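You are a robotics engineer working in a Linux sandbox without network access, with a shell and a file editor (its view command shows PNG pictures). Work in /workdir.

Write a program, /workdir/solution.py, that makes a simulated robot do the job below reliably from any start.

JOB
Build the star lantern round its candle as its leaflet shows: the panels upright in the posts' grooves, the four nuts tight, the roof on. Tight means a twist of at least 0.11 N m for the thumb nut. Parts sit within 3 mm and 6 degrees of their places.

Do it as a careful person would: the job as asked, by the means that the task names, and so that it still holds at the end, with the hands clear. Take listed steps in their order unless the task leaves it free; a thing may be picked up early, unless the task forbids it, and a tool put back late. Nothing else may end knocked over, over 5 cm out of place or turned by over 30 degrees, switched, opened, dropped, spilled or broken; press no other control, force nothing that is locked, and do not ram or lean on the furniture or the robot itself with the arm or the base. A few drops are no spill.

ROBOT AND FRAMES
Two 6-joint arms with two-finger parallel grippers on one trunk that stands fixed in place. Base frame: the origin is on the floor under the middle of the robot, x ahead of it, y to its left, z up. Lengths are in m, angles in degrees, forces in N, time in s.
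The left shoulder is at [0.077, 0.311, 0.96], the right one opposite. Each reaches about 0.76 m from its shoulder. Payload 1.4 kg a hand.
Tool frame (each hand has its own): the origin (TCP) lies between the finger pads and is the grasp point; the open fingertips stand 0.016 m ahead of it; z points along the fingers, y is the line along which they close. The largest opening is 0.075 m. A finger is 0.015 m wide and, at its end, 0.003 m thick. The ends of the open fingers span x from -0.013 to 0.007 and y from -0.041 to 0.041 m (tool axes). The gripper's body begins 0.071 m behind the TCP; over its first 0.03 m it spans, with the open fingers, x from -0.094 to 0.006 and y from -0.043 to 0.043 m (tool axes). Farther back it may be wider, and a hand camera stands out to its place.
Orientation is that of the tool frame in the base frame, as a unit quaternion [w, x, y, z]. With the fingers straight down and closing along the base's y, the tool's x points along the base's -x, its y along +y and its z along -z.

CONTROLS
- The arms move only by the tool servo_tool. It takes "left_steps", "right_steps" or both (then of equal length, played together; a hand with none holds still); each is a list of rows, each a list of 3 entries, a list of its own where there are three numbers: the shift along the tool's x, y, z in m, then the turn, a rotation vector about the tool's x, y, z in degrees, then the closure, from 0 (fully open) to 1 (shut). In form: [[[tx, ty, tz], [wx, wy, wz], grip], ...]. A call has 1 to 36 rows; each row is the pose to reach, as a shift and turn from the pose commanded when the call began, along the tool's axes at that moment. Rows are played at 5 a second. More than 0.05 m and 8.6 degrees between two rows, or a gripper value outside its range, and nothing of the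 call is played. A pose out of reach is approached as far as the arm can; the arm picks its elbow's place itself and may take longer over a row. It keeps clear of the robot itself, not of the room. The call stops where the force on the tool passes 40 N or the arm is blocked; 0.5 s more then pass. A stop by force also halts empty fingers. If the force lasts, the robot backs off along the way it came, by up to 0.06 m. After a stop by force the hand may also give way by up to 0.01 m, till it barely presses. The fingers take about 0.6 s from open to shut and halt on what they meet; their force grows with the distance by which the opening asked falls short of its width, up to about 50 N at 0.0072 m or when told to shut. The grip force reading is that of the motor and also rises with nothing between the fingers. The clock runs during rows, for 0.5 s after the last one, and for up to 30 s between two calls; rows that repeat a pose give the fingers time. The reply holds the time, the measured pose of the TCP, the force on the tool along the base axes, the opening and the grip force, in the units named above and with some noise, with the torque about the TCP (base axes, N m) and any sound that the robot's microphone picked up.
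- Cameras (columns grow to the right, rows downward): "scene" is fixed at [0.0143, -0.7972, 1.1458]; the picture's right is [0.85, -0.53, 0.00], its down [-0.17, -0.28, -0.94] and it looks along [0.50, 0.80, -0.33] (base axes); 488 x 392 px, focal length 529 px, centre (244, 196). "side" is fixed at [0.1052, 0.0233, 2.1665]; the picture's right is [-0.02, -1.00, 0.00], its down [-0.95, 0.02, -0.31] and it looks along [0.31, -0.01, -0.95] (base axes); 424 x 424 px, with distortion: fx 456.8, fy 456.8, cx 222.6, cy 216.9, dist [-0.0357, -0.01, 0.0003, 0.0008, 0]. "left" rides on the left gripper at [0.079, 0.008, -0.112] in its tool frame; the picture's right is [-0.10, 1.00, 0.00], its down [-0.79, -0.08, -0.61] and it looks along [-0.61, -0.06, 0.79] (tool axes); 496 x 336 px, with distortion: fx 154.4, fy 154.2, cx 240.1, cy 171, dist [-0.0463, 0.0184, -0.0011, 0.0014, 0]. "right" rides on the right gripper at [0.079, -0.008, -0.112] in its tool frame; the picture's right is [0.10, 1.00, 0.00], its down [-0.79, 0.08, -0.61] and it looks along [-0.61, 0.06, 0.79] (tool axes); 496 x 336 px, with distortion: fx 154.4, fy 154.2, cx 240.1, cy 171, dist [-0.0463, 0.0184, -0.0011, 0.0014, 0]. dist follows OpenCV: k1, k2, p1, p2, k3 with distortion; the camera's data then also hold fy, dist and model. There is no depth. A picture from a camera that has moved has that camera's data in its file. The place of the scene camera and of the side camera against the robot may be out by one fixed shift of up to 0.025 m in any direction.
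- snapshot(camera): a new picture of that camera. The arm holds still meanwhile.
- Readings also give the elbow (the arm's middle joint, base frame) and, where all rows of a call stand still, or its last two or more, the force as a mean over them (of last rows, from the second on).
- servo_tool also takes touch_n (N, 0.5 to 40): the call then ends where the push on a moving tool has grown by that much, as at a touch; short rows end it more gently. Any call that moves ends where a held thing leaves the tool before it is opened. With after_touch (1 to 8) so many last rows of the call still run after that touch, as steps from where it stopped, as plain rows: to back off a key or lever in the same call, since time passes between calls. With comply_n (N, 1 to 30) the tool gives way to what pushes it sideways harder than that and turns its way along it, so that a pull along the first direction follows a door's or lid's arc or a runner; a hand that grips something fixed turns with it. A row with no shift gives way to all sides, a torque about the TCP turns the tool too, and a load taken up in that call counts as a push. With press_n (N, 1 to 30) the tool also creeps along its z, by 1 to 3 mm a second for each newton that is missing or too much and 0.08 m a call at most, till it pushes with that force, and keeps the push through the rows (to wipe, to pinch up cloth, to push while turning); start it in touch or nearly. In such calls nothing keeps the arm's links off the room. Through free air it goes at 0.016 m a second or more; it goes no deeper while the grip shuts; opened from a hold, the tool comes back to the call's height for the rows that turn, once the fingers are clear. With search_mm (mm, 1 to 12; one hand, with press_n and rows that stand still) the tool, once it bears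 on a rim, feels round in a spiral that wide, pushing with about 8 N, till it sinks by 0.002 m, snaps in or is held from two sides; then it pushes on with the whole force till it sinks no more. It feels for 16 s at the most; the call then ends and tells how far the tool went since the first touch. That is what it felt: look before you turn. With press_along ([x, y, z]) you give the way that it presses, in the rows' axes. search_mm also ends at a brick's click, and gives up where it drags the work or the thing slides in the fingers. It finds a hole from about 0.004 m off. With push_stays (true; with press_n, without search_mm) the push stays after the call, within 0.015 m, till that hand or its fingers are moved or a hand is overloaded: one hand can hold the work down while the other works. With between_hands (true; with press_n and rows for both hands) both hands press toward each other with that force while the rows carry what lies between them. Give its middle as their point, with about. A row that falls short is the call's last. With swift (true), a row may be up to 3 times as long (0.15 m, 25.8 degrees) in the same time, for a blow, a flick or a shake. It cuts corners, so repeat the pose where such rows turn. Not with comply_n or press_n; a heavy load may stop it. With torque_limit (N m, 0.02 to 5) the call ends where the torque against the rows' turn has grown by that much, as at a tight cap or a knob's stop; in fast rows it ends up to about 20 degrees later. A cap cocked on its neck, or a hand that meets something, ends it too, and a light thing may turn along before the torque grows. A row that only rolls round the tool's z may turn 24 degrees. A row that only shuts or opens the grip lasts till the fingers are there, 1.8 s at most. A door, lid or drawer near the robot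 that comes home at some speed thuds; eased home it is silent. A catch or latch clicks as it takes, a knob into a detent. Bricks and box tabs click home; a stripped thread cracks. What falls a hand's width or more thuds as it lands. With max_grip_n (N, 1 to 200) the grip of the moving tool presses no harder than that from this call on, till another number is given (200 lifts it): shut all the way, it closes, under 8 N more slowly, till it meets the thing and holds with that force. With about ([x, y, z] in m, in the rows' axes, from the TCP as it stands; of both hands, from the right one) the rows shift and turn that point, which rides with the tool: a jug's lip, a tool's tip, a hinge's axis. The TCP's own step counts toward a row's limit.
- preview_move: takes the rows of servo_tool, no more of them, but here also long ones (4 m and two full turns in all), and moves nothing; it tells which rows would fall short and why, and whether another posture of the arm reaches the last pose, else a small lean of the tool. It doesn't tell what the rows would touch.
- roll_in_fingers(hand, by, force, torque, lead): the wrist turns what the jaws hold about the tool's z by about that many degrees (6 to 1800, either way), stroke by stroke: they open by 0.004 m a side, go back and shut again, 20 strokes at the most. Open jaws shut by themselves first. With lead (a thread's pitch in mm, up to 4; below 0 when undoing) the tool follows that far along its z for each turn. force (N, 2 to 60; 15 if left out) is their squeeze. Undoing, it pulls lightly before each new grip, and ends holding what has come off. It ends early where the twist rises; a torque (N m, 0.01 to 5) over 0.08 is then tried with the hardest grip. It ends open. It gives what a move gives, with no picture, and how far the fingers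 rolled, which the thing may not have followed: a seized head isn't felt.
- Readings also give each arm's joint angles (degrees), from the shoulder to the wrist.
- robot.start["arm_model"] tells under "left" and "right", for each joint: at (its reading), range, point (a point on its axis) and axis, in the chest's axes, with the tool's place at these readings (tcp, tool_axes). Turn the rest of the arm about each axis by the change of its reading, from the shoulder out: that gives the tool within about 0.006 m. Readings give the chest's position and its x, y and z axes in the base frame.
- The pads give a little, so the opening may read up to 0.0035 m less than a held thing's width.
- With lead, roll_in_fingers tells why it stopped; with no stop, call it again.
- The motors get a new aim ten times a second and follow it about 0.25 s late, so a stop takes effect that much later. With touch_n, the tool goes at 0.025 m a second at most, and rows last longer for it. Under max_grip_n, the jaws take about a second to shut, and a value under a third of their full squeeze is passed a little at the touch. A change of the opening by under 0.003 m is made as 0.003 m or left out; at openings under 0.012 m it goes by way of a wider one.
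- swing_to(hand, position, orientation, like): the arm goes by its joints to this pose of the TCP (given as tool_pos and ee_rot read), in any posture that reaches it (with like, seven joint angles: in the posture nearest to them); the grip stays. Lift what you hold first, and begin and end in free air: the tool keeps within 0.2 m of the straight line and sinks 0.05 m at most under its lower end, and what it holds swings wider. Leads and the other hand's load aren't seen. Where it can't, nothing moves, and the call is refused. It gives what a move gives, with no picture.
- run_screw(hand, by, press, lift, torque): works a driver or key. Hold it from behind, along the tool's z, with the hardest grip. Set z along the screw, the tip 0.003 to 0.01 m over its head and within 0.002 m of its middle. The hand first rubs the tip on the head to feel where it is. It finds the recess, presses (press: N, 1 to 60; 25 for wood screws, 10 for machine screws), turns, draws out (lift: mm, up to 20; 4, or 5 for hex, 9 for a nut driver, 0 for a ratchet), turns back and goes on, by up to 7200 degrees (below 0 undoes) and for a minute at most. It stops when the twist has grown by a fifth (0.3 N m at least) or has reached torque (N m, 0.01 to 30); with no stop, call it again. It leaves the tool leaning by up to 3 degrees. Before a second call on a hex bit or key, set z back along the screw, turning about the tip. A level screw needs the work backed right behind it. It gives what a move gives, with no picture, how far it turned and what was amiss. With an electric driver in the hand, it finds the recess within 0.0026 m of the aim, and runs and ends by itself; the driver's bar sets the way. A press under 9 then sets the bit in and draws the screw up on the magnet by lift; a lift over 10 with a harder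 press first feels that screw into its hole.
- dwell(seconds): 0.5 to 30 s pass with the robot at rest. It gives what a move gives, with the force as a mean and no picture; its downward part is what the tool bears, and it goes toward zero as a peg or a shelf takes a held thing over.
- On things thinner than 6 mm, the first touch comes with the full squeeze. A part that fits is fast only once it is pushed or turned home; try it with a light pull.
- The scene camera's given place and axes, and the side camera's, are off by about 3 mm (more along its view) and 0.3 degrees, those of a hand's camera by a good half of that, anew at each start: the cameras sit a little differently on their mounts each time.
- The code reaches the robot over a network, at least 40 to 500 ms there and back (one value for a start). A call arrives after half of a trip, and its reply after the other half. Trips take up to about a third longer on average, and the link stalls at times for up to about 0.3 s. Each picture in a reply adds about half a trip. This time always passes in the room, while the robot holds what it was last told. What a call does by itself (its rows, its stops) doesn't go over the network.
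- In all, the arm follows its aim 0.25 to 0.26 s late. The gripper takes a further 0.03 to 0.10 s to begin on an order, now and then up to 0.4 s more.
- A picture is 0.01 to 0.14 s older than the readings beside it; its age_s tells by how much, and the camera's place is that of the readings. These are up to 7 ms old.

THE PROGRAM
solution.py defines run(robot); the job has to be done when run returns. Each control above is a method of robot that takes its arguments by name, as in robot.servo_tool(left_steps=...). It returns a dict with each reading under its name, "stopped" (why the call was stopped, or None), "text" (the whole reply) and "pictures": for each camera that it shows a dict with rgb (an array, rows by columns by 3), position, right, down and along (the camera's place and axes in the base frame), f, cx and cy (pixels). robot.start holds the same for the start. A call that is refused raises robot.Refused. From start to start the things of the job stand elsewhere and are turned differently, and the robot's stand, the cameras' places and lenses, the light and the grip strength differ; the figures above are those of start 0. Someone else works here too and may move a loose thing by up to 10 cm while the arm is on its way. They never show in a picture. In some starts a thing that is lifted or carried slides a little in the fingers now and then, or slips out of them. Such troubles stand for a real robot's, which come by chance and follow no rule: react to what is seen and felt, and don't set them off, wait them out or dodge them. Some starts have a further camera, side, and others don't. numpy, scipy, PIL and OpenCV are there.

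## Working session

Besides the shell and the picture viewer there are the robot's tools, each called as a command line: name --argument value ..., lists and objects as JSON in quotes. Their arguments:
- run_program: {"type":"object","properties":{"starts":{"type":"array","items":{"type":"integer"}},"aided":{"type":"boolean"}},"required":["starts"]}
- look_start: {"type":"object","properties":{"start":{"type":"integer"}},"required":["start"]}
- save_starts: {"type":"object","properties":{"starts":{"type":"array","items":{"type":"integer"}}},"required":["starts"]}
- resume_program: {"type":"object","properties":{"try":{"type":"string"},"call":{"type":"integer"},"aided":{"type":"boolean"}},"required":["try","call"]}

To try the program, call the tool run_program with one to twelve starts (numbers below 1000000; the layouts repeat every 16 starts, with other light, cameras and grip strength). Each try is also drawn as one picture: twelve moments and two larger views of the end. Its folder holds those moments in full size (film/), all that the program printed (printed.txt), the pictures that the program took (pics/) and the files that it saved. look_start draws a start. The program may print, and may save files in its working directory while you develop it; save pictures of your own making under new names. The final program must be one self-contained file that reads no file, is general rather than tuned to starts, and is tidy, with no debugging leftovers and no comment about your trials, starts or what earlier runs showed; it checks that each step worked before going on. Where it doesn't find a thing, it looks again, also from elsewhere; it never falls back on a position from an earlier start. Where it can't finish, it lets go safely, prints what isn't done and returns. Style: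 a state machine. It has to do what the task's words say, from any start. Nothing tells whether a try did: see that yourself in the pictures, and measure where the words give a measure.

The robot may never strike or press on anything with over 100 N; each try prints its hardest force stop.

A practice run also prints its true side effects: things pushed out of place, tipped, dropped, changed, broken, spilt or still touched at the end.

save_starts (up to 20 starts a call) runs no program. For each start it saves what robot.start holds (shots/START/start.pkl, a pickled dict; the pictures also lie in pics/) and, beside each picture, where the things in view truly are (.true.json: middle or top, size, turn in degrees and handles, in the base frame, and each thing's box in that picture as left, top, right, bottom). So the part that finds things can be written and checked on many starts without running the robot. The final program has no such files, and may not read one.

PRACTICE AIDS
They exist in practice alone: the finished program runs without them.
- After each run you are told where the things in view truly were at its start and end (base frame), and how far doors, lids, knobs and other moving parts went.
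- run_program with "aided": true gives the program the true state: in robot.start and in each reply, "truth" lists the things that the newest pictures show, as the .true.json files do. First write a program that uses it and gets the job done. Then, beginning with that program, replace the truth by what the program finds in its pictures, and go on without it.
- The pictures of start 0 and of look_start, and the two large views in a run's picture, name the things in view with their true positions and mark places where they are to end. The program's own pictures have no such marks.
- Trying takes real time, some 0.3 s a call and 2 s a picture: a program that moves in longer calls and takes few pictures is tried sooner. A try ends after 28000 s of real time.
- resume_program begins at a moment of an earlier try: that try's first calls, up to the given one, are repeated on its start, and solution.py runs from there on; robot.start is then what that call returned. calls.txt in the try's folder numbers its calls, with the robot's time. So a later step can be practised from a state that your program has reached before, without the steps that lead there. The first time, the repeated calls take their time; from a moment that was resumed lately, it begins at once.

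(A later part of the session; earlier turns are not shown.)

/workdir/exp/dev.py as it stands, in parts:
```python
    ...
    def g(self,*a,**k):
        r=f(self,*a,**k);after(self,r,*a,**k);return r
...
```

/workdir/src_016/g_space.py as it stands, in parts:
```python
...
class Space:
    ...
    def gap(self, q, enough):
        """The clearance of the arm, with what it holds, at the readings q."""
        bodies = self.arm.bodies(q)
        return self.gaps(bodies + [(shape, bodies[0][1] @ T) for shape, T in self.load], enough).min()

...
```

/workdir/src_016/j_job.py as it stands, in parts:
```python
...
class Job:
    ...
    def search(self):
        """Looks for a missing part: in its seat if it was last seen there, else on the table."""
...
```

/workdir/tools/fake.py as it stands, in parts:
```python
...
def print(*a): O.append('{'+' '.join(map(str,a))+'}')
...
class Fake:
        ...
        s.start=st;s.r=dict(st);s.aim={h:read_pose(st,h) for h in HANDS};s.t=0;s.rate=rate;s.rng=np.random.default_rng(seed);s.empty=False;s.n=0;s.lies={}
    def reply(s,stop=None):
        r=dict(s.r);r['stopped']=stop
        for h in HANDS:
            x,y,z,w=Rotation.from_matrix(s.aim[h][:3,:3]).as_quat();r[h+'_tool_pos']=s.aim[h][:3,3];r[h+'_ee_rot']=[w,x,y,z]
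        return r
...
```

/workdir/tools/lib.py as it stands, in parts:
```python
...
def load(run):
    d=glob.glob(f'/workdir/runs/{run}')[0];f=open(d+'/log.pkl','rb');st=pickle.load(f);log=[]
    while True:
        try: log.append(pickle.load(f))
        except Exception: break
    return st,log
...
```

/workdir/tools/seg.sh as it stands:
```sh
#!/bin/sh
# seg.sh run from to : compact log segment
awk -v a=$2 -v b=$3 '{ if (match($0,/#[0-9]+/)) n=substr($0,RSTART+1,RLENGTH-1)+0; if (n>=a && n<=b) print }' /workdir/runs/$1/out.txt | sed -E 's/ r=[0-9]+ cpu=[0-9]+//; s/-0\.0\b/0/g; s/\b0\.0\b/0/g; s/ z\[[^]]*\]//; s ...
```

```bash
cd /workdir; tools/seg.sh 016_start52 380 492 135 | grep -vE "choose|plan |inspect|recover" | sed -E 's/ T\[[^]]*\] yaw/ y/' | head -90
```

```text
L380 l m[0.29 0.76 3353.96] y-90 t3
#380 t=833 take panel left seat=1 at[555 418 794] tilt1 yaw91 tool 6/6 slant3 open16 stop0
L383 l grasp[1.1 0 -46.5 0 -0.2 -0.3] m[0.31 0.69 249.38] y-90 t3
L385 l grasp[1.8 0 -0.9 -0.1 0 -0.2] m[0.47 0.73 403.65] y-90 t3
L387 l grasp[1.3 -0.4 -0.2 0 -0.1 -0.1] m[0.48 0.72 406.26] y-90 t3
#388 t=849 lift panel
M389 [] [139.9 263.1 8.7] aim[-1.0 0 -2.0] F[-10 -2 -2]
M390 [0] [138.3 263.0 4.6] aim[-2.3 -0.2 -2.2] F[-1 -1 -2]
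L391 l goal[138.8 261.0 4.7 0.2 -1.3 -89.2] in[-2.8 0.1 0.1 0 -1.3 0] m[0.38 0.64 400.93] y-89 t1
#391 t=855 carry panel seat=1
#392 t=862 align panel
L395 lr goal[-0.5 1.2 111.8 -0.3 0.5 0.1] in[-2.2 0 0.4 0.1 -0.7 -0.1] m[0.51 0.75 665.82] y0 t1
L398 lr goal[1.0 -0.4 85.8 -0.2 0 0.1] in[-2.2 -0.1 0.3 0.2 -0.7 -0.1] m[0.53 0.72 1241.29] y0 t0
L401 lr goal[0.6 -0.4 86.6 -0.3 -0.1 0.1] in[-2.2 -0.2 0.3 0.2 -0.7 -0.1] m[0.50 0.72 1215.82] y0 t0
#401 t=873 insert panel
M402 [0] [0.4 -0.3 76.0] aim[0.3 0.1 2.0] F[-0 0 0]
L404 lr goal[0.1 -0.2 76.1 -0.3 -0.1 0.1] in[-2.1 -0.2 0.1 0.2 -0.8 -0.1] m[0.53 0.66 1489.94] y0 t0
M405 [0.6] [0.6 -0.8 44.1] aim[0.6 -0.4 3.6] F[-0 -1 1]
L407 lr goal[0.8 -0.3 45.1 -0.1 -0.2 0] in[-2.5 -0.2 -0.7 0.2 -0.8 -0.2] m[0.37 0.69 1761.77] y0 t0
M408 [0.6] [0.7 -1.2 10.9] aim[0.9 -1.0 3.9] F[1 -0 0]
L410 lr goal[1.7 -0.4 10.9 0 -1.0 0] in[-3.3 -0.2 -0.7 0.2 -1.7 -0.2] m[0.29 0.59 1308.26] y0 t0
M411 [0.6] [0.7 -0.4 1.4] aim[0.5 -0.3 4.0] F[-1 0 2]
L413 lr goal[0.9 -0.3 1.9 0.1 -0.5 -0.1] in[-3.6 -0.2 -0.7 0.2 -2.1 -0.2] m[0.27 0.52 1019.04] y0 t1
M414 [1.2] [0.9 0 1.7] aim[0.5 0.2 4.2] F[1 -1 2]
L416 lr goal[0.9 0 1.9 0 -0.6 0.1] in[-3.7 -0.1 -0.7 0.1 -2.2 -0.2] m[0.29 0.52 1029.71] y0 t1
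M417 [2.0] [0.9 0.8 1.8] aim[0.7 0.9 4.3] F[-1 0 0]
L419 lr goal[0.9 0.3 2.2 -0.1 -0.3 0] in[-3.8 0 -0.7 0.1 -2.3 -0.2] m[0.27 0.53 1027.66] y0 t1
setback in insert: the panel does not go in
L421 l goal[-0.3 -0.3 110.7 -0.2 0.7 -0.1] in[-2.7 -0.3 -0.6 0.3 -1.5 -0.2] m[0.48 0.63 396.67] y0 t1
#422 t=915 redirect panel
#422 t=915 carry panel seat=1
#423 t=917 align panel
L426 lr goal[0 0.2 107.0 -0.1 1.0 -0.1] in[0.5 0 0.9 0 0.5 0] m[0.64 0.66 2315.25] y0 t1
L429 lr goal[0.6 0.5 86.5 0 -0.2 -0.2] in[0.5 0 0.9 0 0.5 -0.1] m[0.61 0.67 2273.87] y0 t0
L432 lr goal[-0.5 0.1 84.4 0.1 0 -0.4] in[0.5 -0.1 1.0 0 0.5 -0.1] m[0.61 0.67 2285.72] y0 t0
#432 t=931 insert panel
M433 [0] [0.2 -0.8 74.6] aim[0.1 -0.6 0.6] F[1 0 1]
L435 lr goal[0.3 -0.4 74.7 0 -0.1 -0.1] in[0.5 -0.1 0.9 0 0.6 -0.1] m[0.63 0.67 2256.34] y0 t0
M436 [0.6] [-1.2 -1.2 41.0] aim[-1.1 -1.1 0.6] F[-4 2 -1]
L438 lr goal[-0.9 -0.3 41.6 0 0.1 0] in[0.6 0 0.7 0 0.7 -0.1] m[0.49 0.58 1774.58] y0 t0
M439 [0.6] [0.5 -1.4 11.4] aim[0.1 -1.2 4.5] F[3 -1 1]
L441 lr goal[1.0 -0.6 11.5 -0.1 -0.7 0.2] in[0.1 0 0.5 0 0.2 -0.1] m[0.33 0.59 841.10] y0 t1
M442 [0.6] [0.6 -1.0 0.8] aim[0.4 -0.8 3.3] F[1 0 1]
L444 lr goal[0.7 -0.4 1.0 -0.1 -0.1 0.3] in[0.1 0 0.4 0 0.2 -0.1] m[0.30 0.69 538.61] y0 t0
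#444 t=948 release panel
L449 lr goal[0.6 -2.7 1.3 -2.0 -0.2 0] m[0.46 0.74 901.29] y0 t0
#449 t=953 check panel
L451 l m[0.40 0.76 5365.28] y-90 t3
L453 l m[0.27 0.75 3335.29] y-90 t3
#453 t=963 take panel left seat=0 at[597 418 794] tilt1 yaw91 tool 8/6 slant6 open16 stop0
L456 l grasp[3.1 -2.1 -47.3 0 -0.1 -0.2] m[0.15 0.72 343.13] y-90 t3
follow panel [0 0 0 0 0 0] m[7.77 0.15 0.72 343.13]
L458 l grasp[0.4 -1.1 1.8 0.2 -0.2 0] m[0.30 0.79 467.25] y-90 t3
L460 l grasp[0.8 -0.7 2.4 0.5 -0.1 0] m[0.25 0.76 437.81] y-90 t3
L462 l grasp[1.1 -1.0 2.7 0.2 -0.2 -0.1] m[0.29 0.77 469.02] y-90 t3
#463 t=984 lift panel
M464 [] [138.1 305.5 8.4] aim[-1.9 0.4 -2.2] F[-15 -1 -1]
M465 [0] [140.0 306.5 7.7] aim[-0.3 1.3 1.3] F[10 2 -0]
L466 l goal[140.2 307.2 7.2 -5.6 -2.5 179.7] in[0.7 0.3 -1.7 -0.1 0.9 0] m[0.36 0.62 352.16] y-90 t4
#466 t=990 carry panel seat=0
#469 t=1008 align panel
L472 lr goal[0 4.5 109.2 2.0 -0.1 0.1] in[-2.2 0.2 -2.0 0 -1.0 0] m[0.39 0.57 953.15] y90 t2
L475 lr goal[-1.0 0.4 83.3 0.1 0.5 0] in[-2.2 0.2 -2.2 0 -1.0 -0.1] m[0.40 0.44 912.93] y90 t0
L478 lr goal[0.2 0.1 84.1 0 0.2 -0.1] in[-2.2 0.1 -2.3 0 -1.1 -0.1] m[0.40 0.45 881.31] y90 t0
#478 t=1023 insert panel
M479 [0] [-0.6 -0.1 75.0] aim[-0.5 -0.1 1.0] F[-1 2 -0]
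L481 lr goal[-0.1 0.4 75.6 0.2 0 -0.2] in[-2.5 0.1 -2.7 0 -1.3 -0.1] m[0.44 0.50 1001.78] y90 t0
M482 [0.6] [0.1 -0.2 42.1] aim[0.1 -0.2 1.6] F[2 -0 1]
L484 lr goal[0.2 0.1 42.3 0.2 0 -0.1] in[-2.8 0.1 -3.0 0 -1.6 -0.1] m[0.50 0.51 721.73] y90 t1
M485 [0.6] [0.2 0.6 7.7] aim[0.4 0.4 0.7] F[2 -1 0]
L487 lr goal[0.3 -0.5 8.3 -0.4 0.1 -0.1] in[-2.2 0.1 -3.3 0 -1.2 -0.1] m[0.41 0.73 297.86] y90 t1
setback in insert: the panel has slid in the fingers
L489 l goal[1.1 -0.4 108.3 -0.4 0.3 -0.1] in[0.2 0.1 -0.2 0 0 0] m[0.42 0.69 336.65] y90 t1
#490 t=1046 redirect panel
setback in redirect: there is no place for the panel
L492 l goal[1.2 -1.6 124.2 -0.9 0.2 -0.2] in[0.8 0.1 -0.3 -0.1 0.4 0] m[0.44 0.70 346.36] y90 t1
#492 t=1048 redirect panel
setback in redirect: there is no place for the panel
```

```bash
cd /workdir; cat > tools/sg.sh <<'E'
#!/bin/sh
# sg.sh run from to [width]: like seg.sh, terser, with the true foot height
awk -v a=$2 -v b=$3 '{ if (match($0,/#[0-9]+/)) n=substr($0,RSTART+1,RLENGTH-1)+0; if (n>=a && n<=b) print }' /workdir/runs/$1/out.txt | grep -vE "^#.* (choose|plan|inspect|recover|lift|release|check|insert|align|carry) " | sed -E 's/ r=[0-9]+ cpu=[0-9]+//; s/-0\.0\b/0/g; s/\b0\.0\b/0/g; s/ z\[0\.([0-9]+),[^]]*\]/ z\1/; s/\.0 tilt/ t/; s/T:[a-z]+\[([0-9-]+ [0-9-]+) [0-9]+\] yaw/T\1 y/; s/^ +//; s/look#/L/; s/move#/M/; s/ gap[0-9.]+//; s/m\[0?\.?([0-9.]+) 0?\.?([0-9.]+) [0-9.]+\]/m\1,\2/; s/goal\[/g[/; s/setback in /!/' | cut -c1-${4:-130}
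E
chmod +x tools/sg.sh; tools/sg.sh 016_start59 563 625; tools/sg.sh 016_start59 743 770 | tail -22
```

```text
L563 l m34,78 T490 470 y-90 t4 z753
#563 t=1323 take panel left seat=0 at[501 459 797] tilt1 yaw91 tool 13/12 slant0 open16 stop0
L566 l grasp[-2.0 1.1 -42.7 0 0.2 0.2] m20,78 T490 470 y-90 t4 z753
follow panel [0.9 5.7 0 0 0.1 -0.6] m[11.92 0.33 0.74 406.76]
L568 l m35,81 T490 470 y-90 t4 z753
L571 l m24,77 T490 470 y-90 t4 z753
follow panel [-0.2 -3.4 -0.1 -0.1 0.2 0.2] m[180.52 0.45 0.82 5292.12]
#571 t=1346 take panel left seat=0 at[502 460 797] tilt1 yaw91 tool 12/12 slant0 open16 stop0
L574 l grasp[-1.6 1.0 -42.4 -0.2 0.1 -0.2] m32,79 T490 470 y-90 t4 z753
L576 l grasp[0.2 -0.3 -0.5 0.2 0 0.1] m21,72 T490 470 y-90 t4 z753
M578 [] [233.1 509.9 7.8] aim[0.1 0.5 -3.6] F[1 0 -0]
M579 [0] [232.5 509.8 6.2] aim[-0.7 0.2 -1.3] F[-2 -0 -1]
L580 l g[232.6 508.2 6.0 1.7 1.6 91.5] in[0.9 -0.1 0.3 -0.1 0.3 -0.1] m36,90 T489 470 y-90 t2 z772
L585 lr g[1.8 0.4 110.3 -0.6 -0.9 0.2] in[0.8 -0.1 1.3 0 -0.3 0] m48,71 T268 -42 y179 t1 z872
follow panel [0.1 0 -4.3 -0.1 0 -0.2] m[139.46 0.63 0.76 3427.00]
L588 lr g[0.5 0.3 86.4 -0.1 -0.2 -0.2] in[0 -0.1 0 0.1 0 0] m61,76 T267 -42 y179 t0 z853
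L591 lr g[-0.6 1.4 85.2 0.1 0.1 0.2] in[0 -0.1 0 0.1 0 0] m61,75 T266 -41 y179 t0 z851
L594 lr g[0.3 0.2 84.6 0 0 0.1] in[0 -0.1 0 0.1 0 0.1] m62,76 T267 -43 y179 t0 z851
M595 [0] [0.9 0 75.7] aim7,3 F[-0 1 1]
L597 lr g[0.6 -0.3 76.1 -0.2 -0.1 0.1] in[-0.1 -0.2 -0.1 0.2 0 0.1] m61,75 T267 -43 y179 t0 z842
M598 [0.6] [1.0 -0.8 42.0] aim[0.7 -0.5 1.5] F[1 -2 0]
L600 lr g[0 -0.8 42.2 -0.2 0.3 -0.2] in[0.6 -0.2 -0.5 0.2 0.5 0.1] m53,71 T267 -43 y179 t0 z808
M601 [0.6] [-0.1 -1.1 8.9] aim[-0.1 -0.9 1.9] F[4 -5 0]
L603 lr g[1.1 -0.6 8.6 -0.2 -0.5 -0.1] in[-0.3 -0.2 -0.6 0.2 -0.2 0.1] m37,69 T267 -43 y179 t0 z774
M604 [0.6] [-0.1 -1.0 0.9] aim[-0.4 -0.7 3.4] F[0 -1 1]
L606 lr g[0.9 -0.9 1.7 -0.2 -0.8 -0.2] in[-1.1 -0.2 -1.0 0.2 -0.8 0.1] m39,64 T267 -44 y179 t0 z767
M607 [1.2] [0.8 -1.2 1.9] aim[0.2 -0.4 4.4] F[-2 0 0]
L609 lr g[1.0 -1.3 2.1 -0.5 -0.7 -0.3] in[-1.4 -0.3 -1.3 0.3 -1.2 0.1] m38,64 T267 -44 y179 t0 z767
M610 [2.0] [1.4 -0.7 2.1] aim1.0,0 F[-4 5 1]
L612 lr g[1.4 -1.2 2.3 -0.5 -0.7 -0.2] in[-1.9 -0.3 -1.2 0.3 -1.6 0.1] m36,65 T267 -43 y179 t1 z767
!insert: the panel does not go in
L614 l g[0.6 -0.8 104.4 -0.4 -0.3 0] in[-1.6 -0.3 -1.7 0.3 -1.4 0.2] m53,77 T267 -44 y179 t1 z868
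#615 t=1444 redirect panel
L619 lr g[-0.1 -1.3 107.0 -0.2 0.8 -0.1] in[1.0 0 1.6 0 1.0 0] m63,76 T267 -44 y179 t1 z873
L622 lr g[0.2 -0.5 86.9 -0.2 -0.1 -0.2] in[1.0 0 1.6 0 1.0 0] m55,76 T267 -43 y179 t0 z853
M623 [0] [0.4 -0.2 74.4] aim3,1 F[-0 -0 0]
L625 lr g[-0.2 -0.2 74.7 -0.2 0.1 -0.3] in[1.3 0 1.5 0 1.2 0.1] m59,74 T266 -43 y179 t0 z841
M752 [1.6] [3.5 1.6 13.7] aim2.1,1.0 F[2 1 3]
L754 lr g[3.9 -0.5 14.0 -0.8 -1.0 0.4] in[4.8 0 -1.6 0 3.5 -0.1] m47,75 T495 472 y-89 t0 z767
M755 [] [1.0 0.2 17.0] aim5,5 F[4 3 0]
M756 [2.4] [1.8 2.0 13.5] aim7,1.2 F[-4 -0 2]
L758 lr g[1.9 0.2 13.8 -0.7 -0.7 0.1] in[6.6 0.1 -2.2 -0.1 4.6 -0.1] m51,76 T493 473 y-89 t0 z767
!insert: the panel does not go in
L760 l g[2.3 2.9 25.6 1.3 -0.7 0.2] in[4.4 0.1 -0.7 -0.1 2.6 -0.1] m30,84 T494 473 y-89 t0 z779
#761 t=1750 redirect panel
!redirect: there is no place for the panel
L763 l g[3.2 3.2 42.4 1.2 -1.0 0.1] in[-0.1 -0.4 -0.2 0.2 0.1 -0.1] m35,76 T494 474 y-89 t0 z796
#763 t=1752 redirect panel
!redirect: there is no place for the panel
L765 l g[3.5 2.5 57.0 0.2 -1.1 0.1] in[0.3 -0.2 -0.3 0.2 0.9 -0.1] m40,70 T495 474 y-89 t0 z81
#765 t=1755 redirect panel
!redirect: there is no place for the panel
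L767 l g[3.2 2.3 73.4 -0.1 -1.2 0.2] in[-0.2 -0.1 0.1 0.1 0.2 -0.1] m42,69 T494 473 y-89 t0 z827
#767 t=1757 redirect panel
!redirect: there is no place for the panel
#767 t=1757 let_go panel
#770 t=1763 finish panel
not done: 1 panel, 1 frame, 4 nut, 1 roof
end 772 None
```

```bash
cd /workdir; tools/sg.sh 016_start50 396 418 | grep -v "^M"| tail -7; echo; tools/sg.sh 016_start63 382 405 | grep -v "^M"| tail -7; echo;  tools/sg.sh 016_start62 420 500 | grep -v "^M"; echo; tools/sg.sh 016_start57 304 328 | grep -v "^M"
```

```text
L402 lr g[0.3 0 74.4 -0.1 -0.1 -0.1] in[0.2 -0.2 2.7 0.2 -0.4 0.1] m73,73 T364 53 y179 t0 z84
L405 lr g[0.1 0.1 42.8 0 0 0] in[0 -0.2 2.9 0.2 -0.5 0.1] m65,70 T364 53 y180 t0 z809
L408 lr g[1.6 -0.5 9.3 -0.1 -0.5 0] in[-0.6 -0.3 2.3 0.3 -1.1 0.1] m32,69 T365 53 y180 t0 z775
L411 lr g[0.3 -0.5 2.2 -0.1 -0.2 0.1] in[-0.7 -0.3 1.9 0.3 -1.2 0.1] m22,60 T364 52 y180 t1 z767
L414 lr g[1.3 -0.8 2.3 -0.2 -0.4 0.1] in[-0.6 -0.3 1.7 0.3 -1.2 0.1] m20,61 T365 52 y180 t0 z767
L417 lr g[0.8 -0.4 2.3 -0.2 -0.3 0.1] in[-0.7 -0.3 1.8 0.3 -1.2 0.2] m20,60 T364 52 y180 t0 z767
!insert: the panel does not go in

L391 lr g[0.7 -0.3 42.4 -0.1 -0.1 0.1] in[-1.2 -0.2 0.1 0.2 0 0] m63,71 T422 190 y0 t0 z809
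L394 lr g[1.0 -0.1 10.5 -0.1 -0.7 0] in[-1.5 -0.2 -0.3 0.2 -0.5 0] m50,61 T422 190 y0 t0 z776
L397 lr g[0.6 -0.3 1.8 -0.1 -0.3 -0.1] in[-1.6 -0.2 -1.1 0.2 -0.4 0] m22,51 T421 190 y0 t0 z767
L400 lr g[0.8 -0.1 2.1 -0.1 -0.2 0.4] in[-1.5 -0.2 -1.5 0.2 -0.2 0] m21,51 T422 190 y0 t0 z767
L403 lr g[0.5 -0.3 2.1 -0.3 -0.1 0.2] in[-1.1 -0.2 -1.8 0.2 0.1 0] m21,51 T422 190 y0 t0 z767
!insert: the panel does not go in
L405 l g[1.9 -1.0 109.9 -0.3 -0.8 0.1] in[-1.5 -0.1 -1.4 0.2 -0.7 0] m58,67 T422 189 y0 t0 z875

L421 lr g[0.1 -0.4 85.9 0 0 -0.2] in[1.2 0 0.6 0 0.5 0.1] m67,75 T405 177 y0 t0 z852
L424 lr g[-0.1 -0.5 74.8 -0.1 0 -0.2] in[1.4 -0.1 0.4 0 0.6 0.1] m67,69 T405 176 y0 t0 z841
L427 lr g[0.5 -0.8 43.3 -0.1 -0.1 -0.1] in[1.4 -0.1 0.5 0.1 0.6 0.1] m66,71 T406 176 y0 t0 z81
L430 lr g[1.3 -0.8 11.5 -0.2 -0.6 -0.1] in[0.9 -0.1 0.4 0.1 0.2 0.1] m38,65 T406 176 y0 t0 z778
L433 lr g[0.8 -0.4 0.8 0 -0.4 0] in[0.7 -0.1 0.3 0.1 0 0.1] m33,54 T406 176 y0 t0 z767
L438 lr g[0.7 -1.1 2.2 -1.1 -0.2 -0.4] m31,61 T406 177 y0 t0 z767
#438 t=875 press panel
L442 l g[0.7 -1.1 2.3 -1.0 -0.1 -0.2] m30,67 T406 177 y0 t0 z767
L446 lr
!check: the panel has not come home
L448 l m51,60 T406 177 y0 t0 z767
L450 l m09,69 T406 177 y0 t0 z767
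follow panel [-0.9 2.2 -0.6 0 0 -0.1] m[81.98 0.35 0.67 3647.97]
#450 t=898 take panel left seat=1 at[410 165 809] tilt0 yaw90 tool 6/6 slant0 open16 stop0
L453 l grasp[-0.2 1.3 -42.7 -0.1 0.5 -0.6] m26,59 T406 177 y0 t0 z767
follow panel [-6.2 -0.7 0 -0.1 0 0.1] m[24.43 0.49 0.67 253.90]
L455 l m40,66 T406 177 y0 t0 z767
L457 l m28,71 T406 177 y0 t0 z767
#457 t=912 take panel left seat=1 at[405 165 809] tilt0 yaw90 tool 6/6 slant0 open16 stop0
L460 l grasp[0.8 1.1 -48.0 0.1 -0.3 -0.3] m44,62 T406 177 y0 t0 z767
L462 l grasp[0.3 -0.3 -0.1 0 0 0] m28,48 T406 177 y0 t0 z767
L466 l g[-0.3 -0.6 108.1 -0.6 -2.8 0.4] in[-5.2 -0.1 0.1 0.2 -3.0 0] m51,66 T405 176 y0 t0 z873
L470 lr g[-0.5 -1.5 107.1 0 2.5 0] in[-4.6 -0.4 1.2 0.2 -0.2 0] m60,82 T407 175 y0 t3 z872
L473 lr g[0.1 -0.5 84.9 -0.1 -0.1 0.2] in[0 -0.1 0 0 0 0] m65,71 T405 176 y0 t0 z851
L476 lr g[0.1 -0.3 75.2 -0.2 0 0] in[0 -0.1 0 0.1 0.1 0] m66,68 T405 177 y0 t0 z841
L479 lr g[0.9 -0.4 43.1 -0.2 0 -0.1] in[0.2 -0.1 -0.1 0.1 0.2 0] m69,70 T406 177 y0 t0 z809
L482 lr g[2.0 -0.1 9.6 -0.1 -0.9 0] in[-0.9 -0.1 -0.5 0 -0.6 0] m27,61 T406 177 y0 t0 z775
L485 lr g[0.8 0.1 1.7 0.1 -0.9 0.2] in[-1.6 -0.1 -0.9 0 -1.4 0] m17,52 T405 177 y0 t0 z767
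L488 lr g[0.5 0 2.1 0 -0.6 0] in[-1.9 -0.1 -1.1 0 -1.8 0] m20,53 T405 177 y0 t1 z767
L491 lr g[0.8 0 2.3 -0.1 -0.4 0] in[-2.1 -0.1 -1.2 0 -2.0 0] m24,54 T406 177 y0 t1 z767
!insert: the panel does not go in
L493 l g[-0.3 -0.2 104.5 -0.1 0.9 0.1] in[-1.3 -0.2 -0.4 0.1 -1.2 0] m54,57 T406 176 y0 t1 z87
#494 t=978 redirect panel
L498 lr g[0 0.5 105.2 0.1 1.3 0.2] in[0.4 -0.1 0.2 0 0.7 0] m76,69 T406 177 y0 t1 z871

L304 l g[145.2 135.4 8.2 -3.3 0.7 -179.6] in[1.3 -0.2 0.3 0.1 0.2 0] m40,92 T515 264 y-91 t2 z774
L309 lr g[-0.2 -1.1 108.8 -0.6 -0.1 0.3] in[0.6 -0.1 0.6 0.1 -0.1 -0.1] m35,40 T370 127 y89 t0 z874
L312 lr g[-0.5 -0.6 84.9 0.1 0.1 0] in[0.8 -0.1 0.6 0.2 0 -0.2] m34,39 T369 127 y89 t1 z85
L315 lr g[-1.4 0.1 84.2 0 0.2 0] in[0.7 -0.1 0.6 0.2 0 -0.2] m34,40 T369 128 y89 t1 z849
L318 lr g[-0.7 -0.2 84.3 0 0.1 -0.2] in[0.7 -0.1 0.7 0.2 0 -0.2] m35,40 T369 128 y89 t1 z849
L321 lr g[-1.2 0.1 83.7 0.1 0.1 0.1] in[0.7 -0.1 0.7 0.2 0 -0.2] m32,38 T368 128 y89 t1 z849
L324 lr g[-0.5 -0.3 85.4 -0.1 0 0] in[0.7 -0.1 0.7 0.3 0 -0.2] m35,40 T369 128 y89 t1 z851
L327 lr g[-0.7 0.4 84.7 0 0.1 0.1] in[0.7 -0.1 0.7 0.3 0 -0.2] m32,40 T369 128 y89 t1 z85
follow panel [0.6 -4.0 1.2 -3.4 0.4 -0.4] m[10.58 0.34 0.46 657.98]
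!align: the panel does not come to rest over its seat
```

```bash
cd /workdir; cat tools/nl.py | head -30; tools/sg.sh 016_start57 1160 1280 150 | sed -E 's/ stop=None//; s/ F\[[^]]*\]//; s/lag\[[^ ]+ [^ ]+ /lag[/' | grep -v "^M" | cut -c1-130 | head -100
```

```text
# nl.py run... : compact nut lab summary
import sys,re,pickle
for run in sys.argv[1:]:
    d=f'/workdir/runs/{run}';f=open(d+'/log.pkl','rb');pickle.load(f);n=0;R={}
    while True:
        try: e=pickle.load(f)
        except Exception: break
        n+=1
        if e[0]=='roll_in_fingers': r=e[2];R[n]=f"t{r['t']:.0f} rolled {r['fingers rolled']:.0f}/{r['strokes']} {r['stopped']} "+str([l for l in r['text'].split('\n') if not l.startswith(('left_','right_','chest','t:','fingers','strokes','stopped'))])
    print('==',run);st=None;o=[];look=''
    for l in open(d+'/out.txt'):
        if l[0]=='#':
            st=l.split()[4]
            if st in('thread','screw','release') and 'nut' in l: o.append('\n'+st+l.split()[0]+':')
        elif 'look#' in l and st in('thread','screw'):
            m=re.search(r'T:nut\[(\S+) (\S+) (\S+)\] yaw(\S+) tilt(\d+)',l);b=re.search(r'base\[(\S+) (\S+)\] (\S+)',l);g=re.search(r'goal\[(\S+) (\S+) (\S+)',l)
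            o.append(f"<{g[3] if g else ''}"+(f" T{m[3]}/{float(m[4]):.0f}"+(f"/t{m[5]}" if m[5]!='0' else '') if m else '')+(f" b{float(b[3]):.0f}" if b else '')+'>')
        elif re.match(r'\s+(turn|lim|dwell|fine|rif)\S*#',l):
            m=re.match(r'\s+(\S+)#(\d+) stop=(.*) M\[\S+ \S+ (\S+)\].*roll(\S+)',l);k=int(m[2]);row=re.search(r'row (\d+)',m[3])
            o.append(f'[{R[k]}]' if m[1]=='rif' else m[4] if m[1].startswith('fine') else '' if m[1]=='turn' and not row else f"{m[1]}{'!r'+row[1] if row else ''}:{m[4]}@{float(m[5]):.0f}")
    print(*[x for x in o if x])
#1161 t=3152 tighten nut left turned3186
L1163 l g[0 0 -4.2 0 0 0] m24,69 T457 164 y-32 t0 z856 base[416.5 113.5] -6.7
twist#1166 M[0.01 0.30 0.11] roll-105.5 lag[12.9 -0.8 -1.6 1.1]
twist#1167 M[-0.04 0.22 0.08] roll-103.0 lag[12.8 -1.1 -1.4 0.7]
twist#1168 M[-0.01 0.37 0.01] roll-100.7 lag[12.8 -1.3 -1.3 0.6]
twist#1169 M[-0.06 0.28 0.00] roll-98.3 lag[12.5 -1.2 -1.4 0.8]
twist#1170 M[-0.06 0.34 -0.05] roll-95.2 lag[12.5 -1.2 -1.6 0.3]
#1172 t=3178 screw nut left turned3186
L1174 l g[-0.1 0 -4.0 0 0 0] m24,72 T457 164 y-31 t0 z856 base[416.5 113.4] -6.7
turn#1177 stop=stopped in row 15 (left hand): the torque grew by the amount asked; the commanded pose is now the measured one M[0.
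#1180 t=3196 tighten nut left turned3318
L1182 l g[-0.2 0.1 -4.0 0 -0.1 0] m23,67 T457 164 y-33 t0 z856 base[416.5 113.4] -6.7
twist#1185 M[0.03 0.36 0.10] roll-105.4 lag[12.2 -0.8 -1.2 0.9]
twist#1186 M[-0.02 0.29 0.07] roll-103.5 lag[11.9 -0.8 -1.4 1.1]
twist#1187 M[-0.10 0.21 0.04] roll-101.0 lag[11.8 -1.0 -1.2 1.0]
twist#1188 M[-0.05 0.32 0.04] roll-98.0 lag[11.9 -0.9 -1.2 0.6]
twist#1189 M[-0.07 0.41 0.00] roll-95.6 lag[12.1 -1.0 -1.5 0.8]
#1191 t=3221 screw nut left turned3318
L1193 l g[0 0 -4.0 0 0 0] m25,70 T457 164 y-32 t0 z856 base[416.7 113.6] -6.6
turn#1196 M[-0.03 -0.01 -0.02] roll109.4 lag[4.5 -0.4 -0.4 0.1]
#1198 t=3242 tighten nut left turned3546
L1200 l g[-0.1 0.1 -3.9 0 -0.1 0] m25,69 T457 164 y-33 t0 z856 base[416.7 113.5] -6.7
twist#1203 M[-0.02 0.21 0.08] roll-105.5 lag[14.4 -0.9 -1.5 1.1]
twist#1204 M[-0.08 0.17 0.06] roll-103.0 lag[14.3 -1.2 -1.4 1.0]
twist#1205 M[-0.07 0.29 0.04] roll-100.6 lag[14.3 -1.2 -1.6 1.0]
twist#1206 M[-0.06 0.15 0.01] roll-98.0 lag[14.2 -1.0 -1.5 0.9]
twist#1207 M[0.01 0.19 0.00] roll-94.6 lag[14.2 -1.0 -1.4 0.1]
#1209 t=3268 screw nut left turned3546
L1211 l g[0 0 -4.1 0 -0.1 0] m29,67 T457 164 y-33 t0 z856 base[416.8 113.5] -6.6
turn#1214 M[0.05 0.02 0.05] roll109.7 lag[4.5 0.6 -1.6 0.4]
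#1216 t=3289 tighten nut left turned3774
L1218 l g[0 0 -4.1 0 0 0] m24,70 T457 164 y-34 t0 z856 base[416.9 113.7] -6.7
twist#1221 M[-0.02 0.28 0.05] roll-105.4 lag[13.0 -0.9 -1.2 1.1]
twist#1222 M[0.04 0.35 0.04] roll-102.8 lag[12.9 -1.1 -1.2 1.1]
twist#1223 M[-0.09 0.19 0.02] roll-100.0 lag[12.9 -1.2 -1.2 0.9]
twist#1224 M[-0.07 0.21 0.02] roll-97.1 lag[12.8 -1.1 -1.1 0.5]
twist#1225 M[0.00 0.24 -0.03] roll-94.5 lag[12.7 -1.2 -1.5 0.4]
#1227 t=3315 screw nut left turned3774
L1229 l g[0 0 -4.0 0 0 0] m27,72 T457 164 y-34 t0 z856 base[416.7 113.4] -6.7
turn#1232 M[0.00 -0.01 0.03] roll109.5 lag[4.7 0.6 -1.9 0.4]
#1234 t=3337 tighten nut left turned4001
L1236 l g[-0.1 0 -4.0 0 0 0] m25,69 T457 163 y-34 t0 z856 base[416.9 113.3] -7.0
twist#1239 M[0.01 0.32 0.13] roll-105.4 lag[13.2 -0.9 -1.4 1.1]
twist#1240 M[0.01 0.36 0.09] roll-103.8 lag[13.3 -0.9 -1.2 1.2]
twist#1241 M[-0.03 0.22 0.08] roll-101.3 lag[13.0 -1.1 -1.3 0.9]
twist#1242 M[-0.10 0.21 0.04] roll-98.8 lag[13.0 -1.0 -1.1 0.6]
twist#1243 M[-0.01 0.27 0.01] roll-95.9 lag[12.9 -1.1 -1.5 0.3]
#1245 t=3363 screw nut left turned4001
L1247 l g[0 0 -4.0 0 0 0] m26,69 T457 163 y-34 t0 z856 base[417.0 113.3] -7.0
turn#1250 stop=stopped in row 6 (left hand): the torque grew by the amount asked; the commanded pose is now the measured one M[0.0
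#1253 t=3377 tighten nut left turned4020
L1255 l g[-0.2 0.1 -4.0 0 -0.1 0] m26,72 T457 163 y-34 t0 z856 base[416.9 113.4] -7.1
twist#1258 M[0.02 0.29 0.09] roll-105.3 lag[13.3 -0.9 -1.3 0.9]
twist#1259 M[-0.03 0.34 0.09] roll-103.1 lag[13.2 -1.0 -1.4 0.9]
twist#1260 M[-0.07 0.23 0.04] roll-100.9 lag[13.0 -1.0 -1.3 0.9]
twist#1261 M[-0.01 0.36 0.00] roll-98.1 lag[13.0 -1.1 -1.5 0.7]
twist#1262 M[-0.13 0.24 -0.04] roll-95.7 lag[12.9 -0.9 -1.4 0.7]
!tighten: the nut does not get tight
#1266 t=3404 mount nut
#1266 t=3404 screw nut left turned4020
L1269 l g[-0.1 0 -4.2 0 0 0] m34,74 T457 163 y-34 t0 z856 base[417.0 113.1] -7.0
L1271 l g[0 0 -4.0 0 0 0] m28,71 T457 163 y-34 t0 z856 base[416.9 113.4] -7.0
turn#1274 stop=stopped in row 15 (left hand): the torque grew by the amount asked; the commanded pose is now the measured one M[0.
#1277 t=3428 tighten nut left turned4152
L1279 l g[-0.1 0.1 -3.8 0 0 0] m28,70 T457 163 y-35 t0 z856 base[417.1 113.3] -7.0
```

```bash
cd /workdir; export OMP_NUM_THREADS=1 OPENBLAS_NUM_THREADS=1; cat > tools/nuts.py <<'E'
# nuts.py run... : one line per nut
import sys,re
for run in sys.argv[1:]:
    print('==',run);o=[];st=''
    for l in open(f'/workdir/runs/{run}/out.txt'):
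        if l[0]=='#':
            p=l.split();st=p[4]
            if st=='mount': o.append('\n'+p[0])
            if st=='screw': o.append('S'+(p[6][0] if o and '#' in o[-1] else ''))
            if st=='tighten': o.append(f'|T{p[7][6:]}')
        elif 'look#' in l and st in('screw','tighten'):
            m=re.search(r'T:nut\[(\S+) (\S+) (\S+)\] yaw(\S+) tilt(\d+) z\[0.(\d+)',l);b=re.search(r'base\[(\S+) (\S+)\] (\S+)',l)
            last=(f"{(m[6]+'0')[1:3]}/{float(m[4]):.0f}" if m else '?')
            if o[-1][0] in 'S|' and ':' not in o[-1]: o[-1]+=':'+last+(f'b{float(b[3]):.0f}' if o[-1][0]=='|' and b else '')
        elif re.match(r'\s+twist#',l):
            m=re.search(r'M\[\S+ \S+ (\S+)\].*gap(\S+)',l)
            o.append((f'g{m[2]} ' if o[-1][0]=='|' else '')+str(round(float(m[1])*100)))
        elif re.match(r'\s+turn#',l):
            m=re.search(r'row (\d+).*?(torque|left the|force)',l);g=re.search(r'gap(\S+)',l)
            if m: o[-1]+=f'!{m[2][0]}{m[1]}'
            if abs(float(g[1])-16.3)>.7: o[-1]+=f'g{g[1]}'
        elif l.startswith('setback') and st in('screw','tighten','mount'): o.append('<'+l[11:60].strip()+'>')
    print(*o)
E
python tools/nuts.py 016_start57 016_start53 | cut -c1-900; python - <<'E'
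import pickle,glob
for d in sorted(glob.glob('/workdir/runs/016_start*')):
    f=open(d+'/log.pkl','rb');pickle.load(f);n=0;o=[]
    while True:
        try: e=pickle.load(f)
        except Exception: break
        n+=1
        if e[2].get('heard'): o.append(f"{n}:{e[2]['heard']}")
    print(d[-2:],*o)
E
```

```text
== 016_start57

#574 Sl:61/-63 S:60/68 S:60/-157 S:59/-22 S:59/113 S:58/-112 S:58/23 S:57/158 S:57/-67 S:56/68 S:56/-81g17.5 S:56/-89!t12 |T2585:56/-92b-4 g16.8 21 22 21 22 21 21 12 20 13 17 10 12 5 3 0 S:56/-94!t15 |T2717:56/-97b-5 g16.5 27 
#736 Sl:? S:? S:? S:? S:? S:? S:? S:? S:? S:? S:?g17.3 S:? S:? |T2960:?b-6 g16.0 26 
#887 Sl:61/138 S:60/-75 S:60/60 S:59/-165 S:59/-30 S:58/105 S:58/-119 S:57/15 S:57/150 S:56/-75g17.3 S:56/123g17.3 S:56/122 S:56/116!t16 |T2869:56/115b-7 g16.0 31 
#1048 Sl:61/-3 S:60/123 S:60/-109 S:59/26 S:59/161 S:58/-64 S:58/71 S:57/-154 S:57/-19 S:56/116 S:56/-31 S:56/-31 S:56/-31g17.3 |T2959:56/-31b-7 g16.8 9 7 5 1 2 S:56/-31g17.3 |T3186:56/-32b-7 g16.8 11 8 1 0 -5 S:56/-31!t15g17.5 |T3318:56/-33b-7 g16.8 10 7 4 4 0 S:56/-32g17.3 |T3546:56/-33b-7 g16.8 8 6 4 1 0 S:56/-33g17.3 |T3774:56/-34b-7 g16.8 5 4 2 2 -3 S:56/-34g17.3 |T4001:56/-34b-7 g16.8 13 9 8 4 1 S:56/-34!t6 |T4020:56/-34b-7 g16.8 9 9 4 0 -4 <tighten: the nut does not get tight> 
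#1266 Sl:56/-34!t15g17.5 |T4152:56/-35b-7 g16.8 15 11 11 7 7 -1 <tighten: the nut does not get tight> 
#1291 Sl:56/-35 |T4380:56/-35b-7 g16.8 13 12 4 5 4 <tighten: the nut does not get tight> 
#1314 Sl:56/-35 |T4608:56/-35b-7 g16.8 17 10 16 1 0 0 <tighten: the nut does not get tight> 
#1338 Sl:56/-35 |T4836:56/-36b-7 g16.8 16 11 10 6 8 <tighten: the nut does not get tight> 
#1361 Sl:56/-36!t7 |T4858:56/-36b-7 g16.8 14 17 9 4 7 <tighten: the nut does not get tight> 
#1385 Sl:56/-36 |T5086:56/-37b-7 g16.8 19 15 9 11 9 5 2 <tighten: the nut does not get tight> 
#1410 Sl:56/-37 |T5314:56/-37b-7 g16.8 18 11 19 12 12 11 6 -2 1 <tighten: the nut does not get tight>
== 016_start53

#650 Sl:61/-144 S:60/-18 S:60/116 S:59/-109 S:59/26 S:58/161 S:58/-64 S:57/71 S:57/-153 S:56/-18!t15 |T2181:56/-146b-1 g16.0 17 20 19 23 19 22 22 19 24 24 26 
#767 Sl:61/-160 S:60/-23 S:60/112 S:59/-113 S:59/22 S:58/157 S:58/-68 S:57/67 S:57/-158 S:56/-23!t17 |T2188:56/-159b-1 g16.0 9 12 15 19 14 17 13 13 26 
#891 Sl:?g17.4 S:?g17.1 S:? S:? S:? S:? S:? S:? S:? S:?!t14 |T2162:?b-2 g16.8 10 11 8 14 14 14 12 16 16 18 17 18 14 13 16 S:?!t17g17.4 |T2302:?b-7 g16.0 24 25 24 26 
#1040 Sl:61/29 S:60/156 S:60/-76 S:59/59 S:59/-166 S:58/-31 S:58/104 S:57/-120 S:57/14 S:56/149!t17 |T2186:56/21b-8 g16.0 19 15 6 11 10 10 10 S:56/8g17.1 S:56/5g17.1 S:56/3g17.1 S:56/2g17.1 |T3096:56/1b-9 g16.8 11 11 10 1 1 S:56/1g15.4 |T3324:56/0b-9 g16.8 13 12 10 3 3 S:56/0g17.1 |T3552:56/-3b-9 g16.8 15 17 19 9 17 3 6 2 S:56/-4g17.4 |T3779:56/-4b-9 g16.8 14 19 20 16 17 14 10 9 6 S:56/-5g17.4 |T4007:56/-5b-10 g16.8 18 18 22 15 13 15 13 8 1 1 S:56/-6g17.4 |T4234:56/-6b-10 g16.8 20 21 18 16 12 17 16 13 8 6 3 <tighten: the nut does not get tight> 
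#1277 Sl:56/-8g17.4 |T4462:56/-8b-10 g16.8 21 21 20 17 20 17 14 11 15 11 10 7 0 <tighten: the nut does not get tight> 
#1308 Sl:56/-9g17.4 |T4689:56/-10b-10 g16.8 18 21 23 20 18 18 21 18 17 16 14 12 14 9 9 <tighten: the nut does not get tight> 
#1342 Sl:56/-14g17.1 |T4916:56/-22b-11 g16.2 29
48
49
50
51
52
53
56 166:thud
57
58
59
62
63
```

```bash
cd /workdir; export OMP_NUM_THREADS=1 OPENBLAS_NUM_THREADS=1; cat > /tmp/an/tw.py <<'E'
import pickle,sys,numpy as np
d=f'/workdir/runs/{sys.argv[1]}';f=open(d+'/log.pkl','rb');pickle.load(f);n=0
R=[tuple(map(int,a.split('-'))) for a in sys.argv[2:]]
while n<R[-1][1]:
    name,k,r=pickle.load(f);n+=1
    if any(a<=n<=b for a,b in R) and name=='servo_tool':
        h='left' if 'left_steps' in k else 'right'
        print(n,f'n{len(k[h+"_steps"])} c{k[h+"_steps"][-1][2]:.2f}',k.get('max_grip_n',''),f'z{r[h+"_tool_pos"][2]*1e3:.1f} gap{r[h+"_finger_gap"]*1e3:.1f} g{r[h+"_grip_force"]} F{r[h+"_contact_force"]} Mz{r[h+"_moment"][2]} roll{r[h+"_joint angles"][-1]}')
E
python /tmp/an/tw.py 016_start57 1133-1171; echo; python /tmp/an/tw.py 016_start53 744-761
```

```text
1133 n3 c1.00  z872.1 gap17.3 g11.9 F[3.9, -0.2, 3.8] Mz0.0 roll107.1
1134 n29 c1.00  z873.0 gap17.0 g11.4 F[1.1, -1.1, 3.3] Mz0.06 roll-109.4
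1135 n1 c1.00  z873.2 gap17.0 g11.1 F[-0.7, 0.6, 0.4] Mz0.01 roll-109.3
1136 n1 c0.65  z873.4 gap27.0 g0.0 F[0.8, 0.0, 1.5] Mz-0.02 roll-109.3
1137 n20 c0.65  z871.4 gap27.0 g0.0 F[3.0, -0.4, -0.4] Mz0.0 roll107.0
1139 n2 c1.00 12 z870.9 gap17.3 g11.8 F[-0.5, -0.7, -0.8] Mz-0.02 roll107.0
1140 n3 c1.00  z870.4 gap17.3 g11.5 F[1.9, -1.3, 2.2] Mz-0.01 roll107.0
1141 n29 c1.00  z873.2 gap17.3 g11.9 F[-1.0, 1.2, 0.3] Mz0.0 roll-109.6
1142 n1 c1.00  z873.6 gap17.3 g12.0 F[-1.0, 0.7, 0.0] Mz-0.03 roll-109.6
1143 n1 c0.65  z873.7 gap26.2 g0.0 F[0.8, -0.3, -0.3] Mz-0.01 roll-109.7
1144 n20 c0.65  z871.5 gap26.2 g0.0 F[5.0, -0.5, -0.1] Mz-0.04 roll107.1
1146 n2 c1.00 200 z871.4 gap16.8 g56.8 F[0.3, 0.1, 0.2] Mz0.0 roll107.0
1147 n5 c1.00  z870.5 gap16.8 g56.3 F[4.9, 0.1, 7.3] Mz-0.03 roll106.9
1148 n9 c1.00  z870.3 gap16.8 g55.8 F[-1.5, 1.0, 4.9] Mz0.09 roll105.6
1149 n9 c1.00  z870.2 gap16.5 g56.1 F[-1.9, 1.0, 4.3] Mz0.07 roll103.0
1150 n9 c1.00  z870.2 gap16.5 g56.2 F[-1.5, 1.3, 3.8] Mz0.05 roll100.6
1151 n9 c1.00  z870.1 gap16.3 g55.6 F[-1.2, 0.6, 4.4] Mz0.01 roll97.8
1152 n9 c1.00  z870.1 gap16.0 g56.0 F[-1.5, 0.2, 4.1] Mz0.02 roll95.3
1153 n1 c1.00  z870.7 gap16.0 g55.9 F[1.1, 0.7, 0.3] Mz-0.03 roll95.3
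1154 n1 c0.65  z870.2 gap27.0 g0.2 F[0.8, 0.7, 0.6] Mz-0.01 roll95.3
1155 n5 c0.65  z870.2 gap27.0 g0.0 F[1.6, -0.8, -0.5] Mz-0.07 roll107.0
1157 n2 c1.00 12 z871.8 gap17.3 g12.0 F[-1.2, 0.3, -0.6] Mz-0.02 roll107.1
1158 n3 c1.00  z871.4 gap17.3 g12.1 F[1.9, -0.4, 3.5] Mz0.0 roll107.1
1159 n29 c1.00  z873.2 gap17.3 g12.5 F[0.9, 0.4, 1.1] Mz0.03 roll-109.4
1160 n1 c1.00  z873.8 gap17.3 g11.8 F[0.6, -0.3, -0.3] Mz0.03 roll-109.3
1161 n1 c0.65  z874.0 gap26.2 g0.2 F[1.2, -0.8, 1.1] Mz0.0 roll-109.3
1162 n20 c0.65  z871.3 gap26.2 g0.1 F[1.3, -0.5, 0.0] Mz-0.03 roll106.9
1164 n2 c1.00 200 z871.3 gap16.5 g56.2 F[1.7, 0.0, 0.9] Mz0.01 roll106.9
1165 n5 c1.00  z870.3 gap16.8 g55.9 F[3.2, -0.4, 6.6] Mz-0.09 roll106.7
1166 n9 c1.00  z870.2 gap16.8 g56.0 F[0.0, 0.0, 5.5] Mz0.11 roll105.5
1167 n9 c1.00  z870.1 gap16.5 g55.6 F[-0.5, 1.1, 4.3] Mz0.08 roll103.1
1168 n9 c1.00  z870.1 gap16.5 g56.1 F[2.8, 0.0, 4.9] Mz0.01 roll100.7
1169 n9 c1.00  z869.9 gap16.3 g56.1 F[-0.6, 1.1, 3.2] Mz0.0 roll98.4
1170 n9 c1.00  z869.9 gap16.0 g56.5 F[-0.1, 1.8, 4.1] Mz-0.05 roll95.2
1171 n1 c1.00  z870.8 gap16.0 g56.7 F[1.8, -1.1, 0.1] Mz-0.01 roll95.3

745 n12 c0.44  z835.8 gap41.2 g0.1 F[1.7, 1.0, 0.3] Mz-0.05 roll39.1
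747 n1 c0.62  z910.2 gap27.2 g0.2 F[-0.9, 0.0, -2.2] Mz0.01 roll96.0
748 n19 c0.44  z1062.4 gap41.2 g0.0 F[0.3, 1.5, -0.6] Mz-0.05 roll0.4
749 n25 c0.62  z817.6 gap27.2 g0.1 F[0.2, -0.6, 1.4] Mz0.02 roll49.2
751 n21 c0.62  z769.9 gap27.2 g0.0 F[1.0, 0.6, 0.8] Mz0.02 roll49.0
753 n2 c1.00 15 z769.4 gap17.4 g12.3 F[0.2, -0.3, 0.1] Mz0.0 roll49.1
754 n6 c1.00  z783.5 gap17.4 g12.5 F[-0.3, 0.5, -1.3] Mz0.0 roll49.1
755 n15 c1.00  z783.1 gap17.4 g11.7 F[-0.8, 0.7, -1.1] Mz0.01 roll49.2
757 n28 c1.00  z897.5 gap17.4 g12.2 F[1.4, -1.0, 0.4] Mz0.02 roll84.1
759 n15 c1.00  z889.6 gap17.4 g12.1 F[-0.9, -0.2, 0.0] Mz-0.05 roll84.4
761 n28 c1.00  z880.2 gap17.4 g11.6 F[-1.3, 0.9, 1.3] Mz0.03 roll84.7
```

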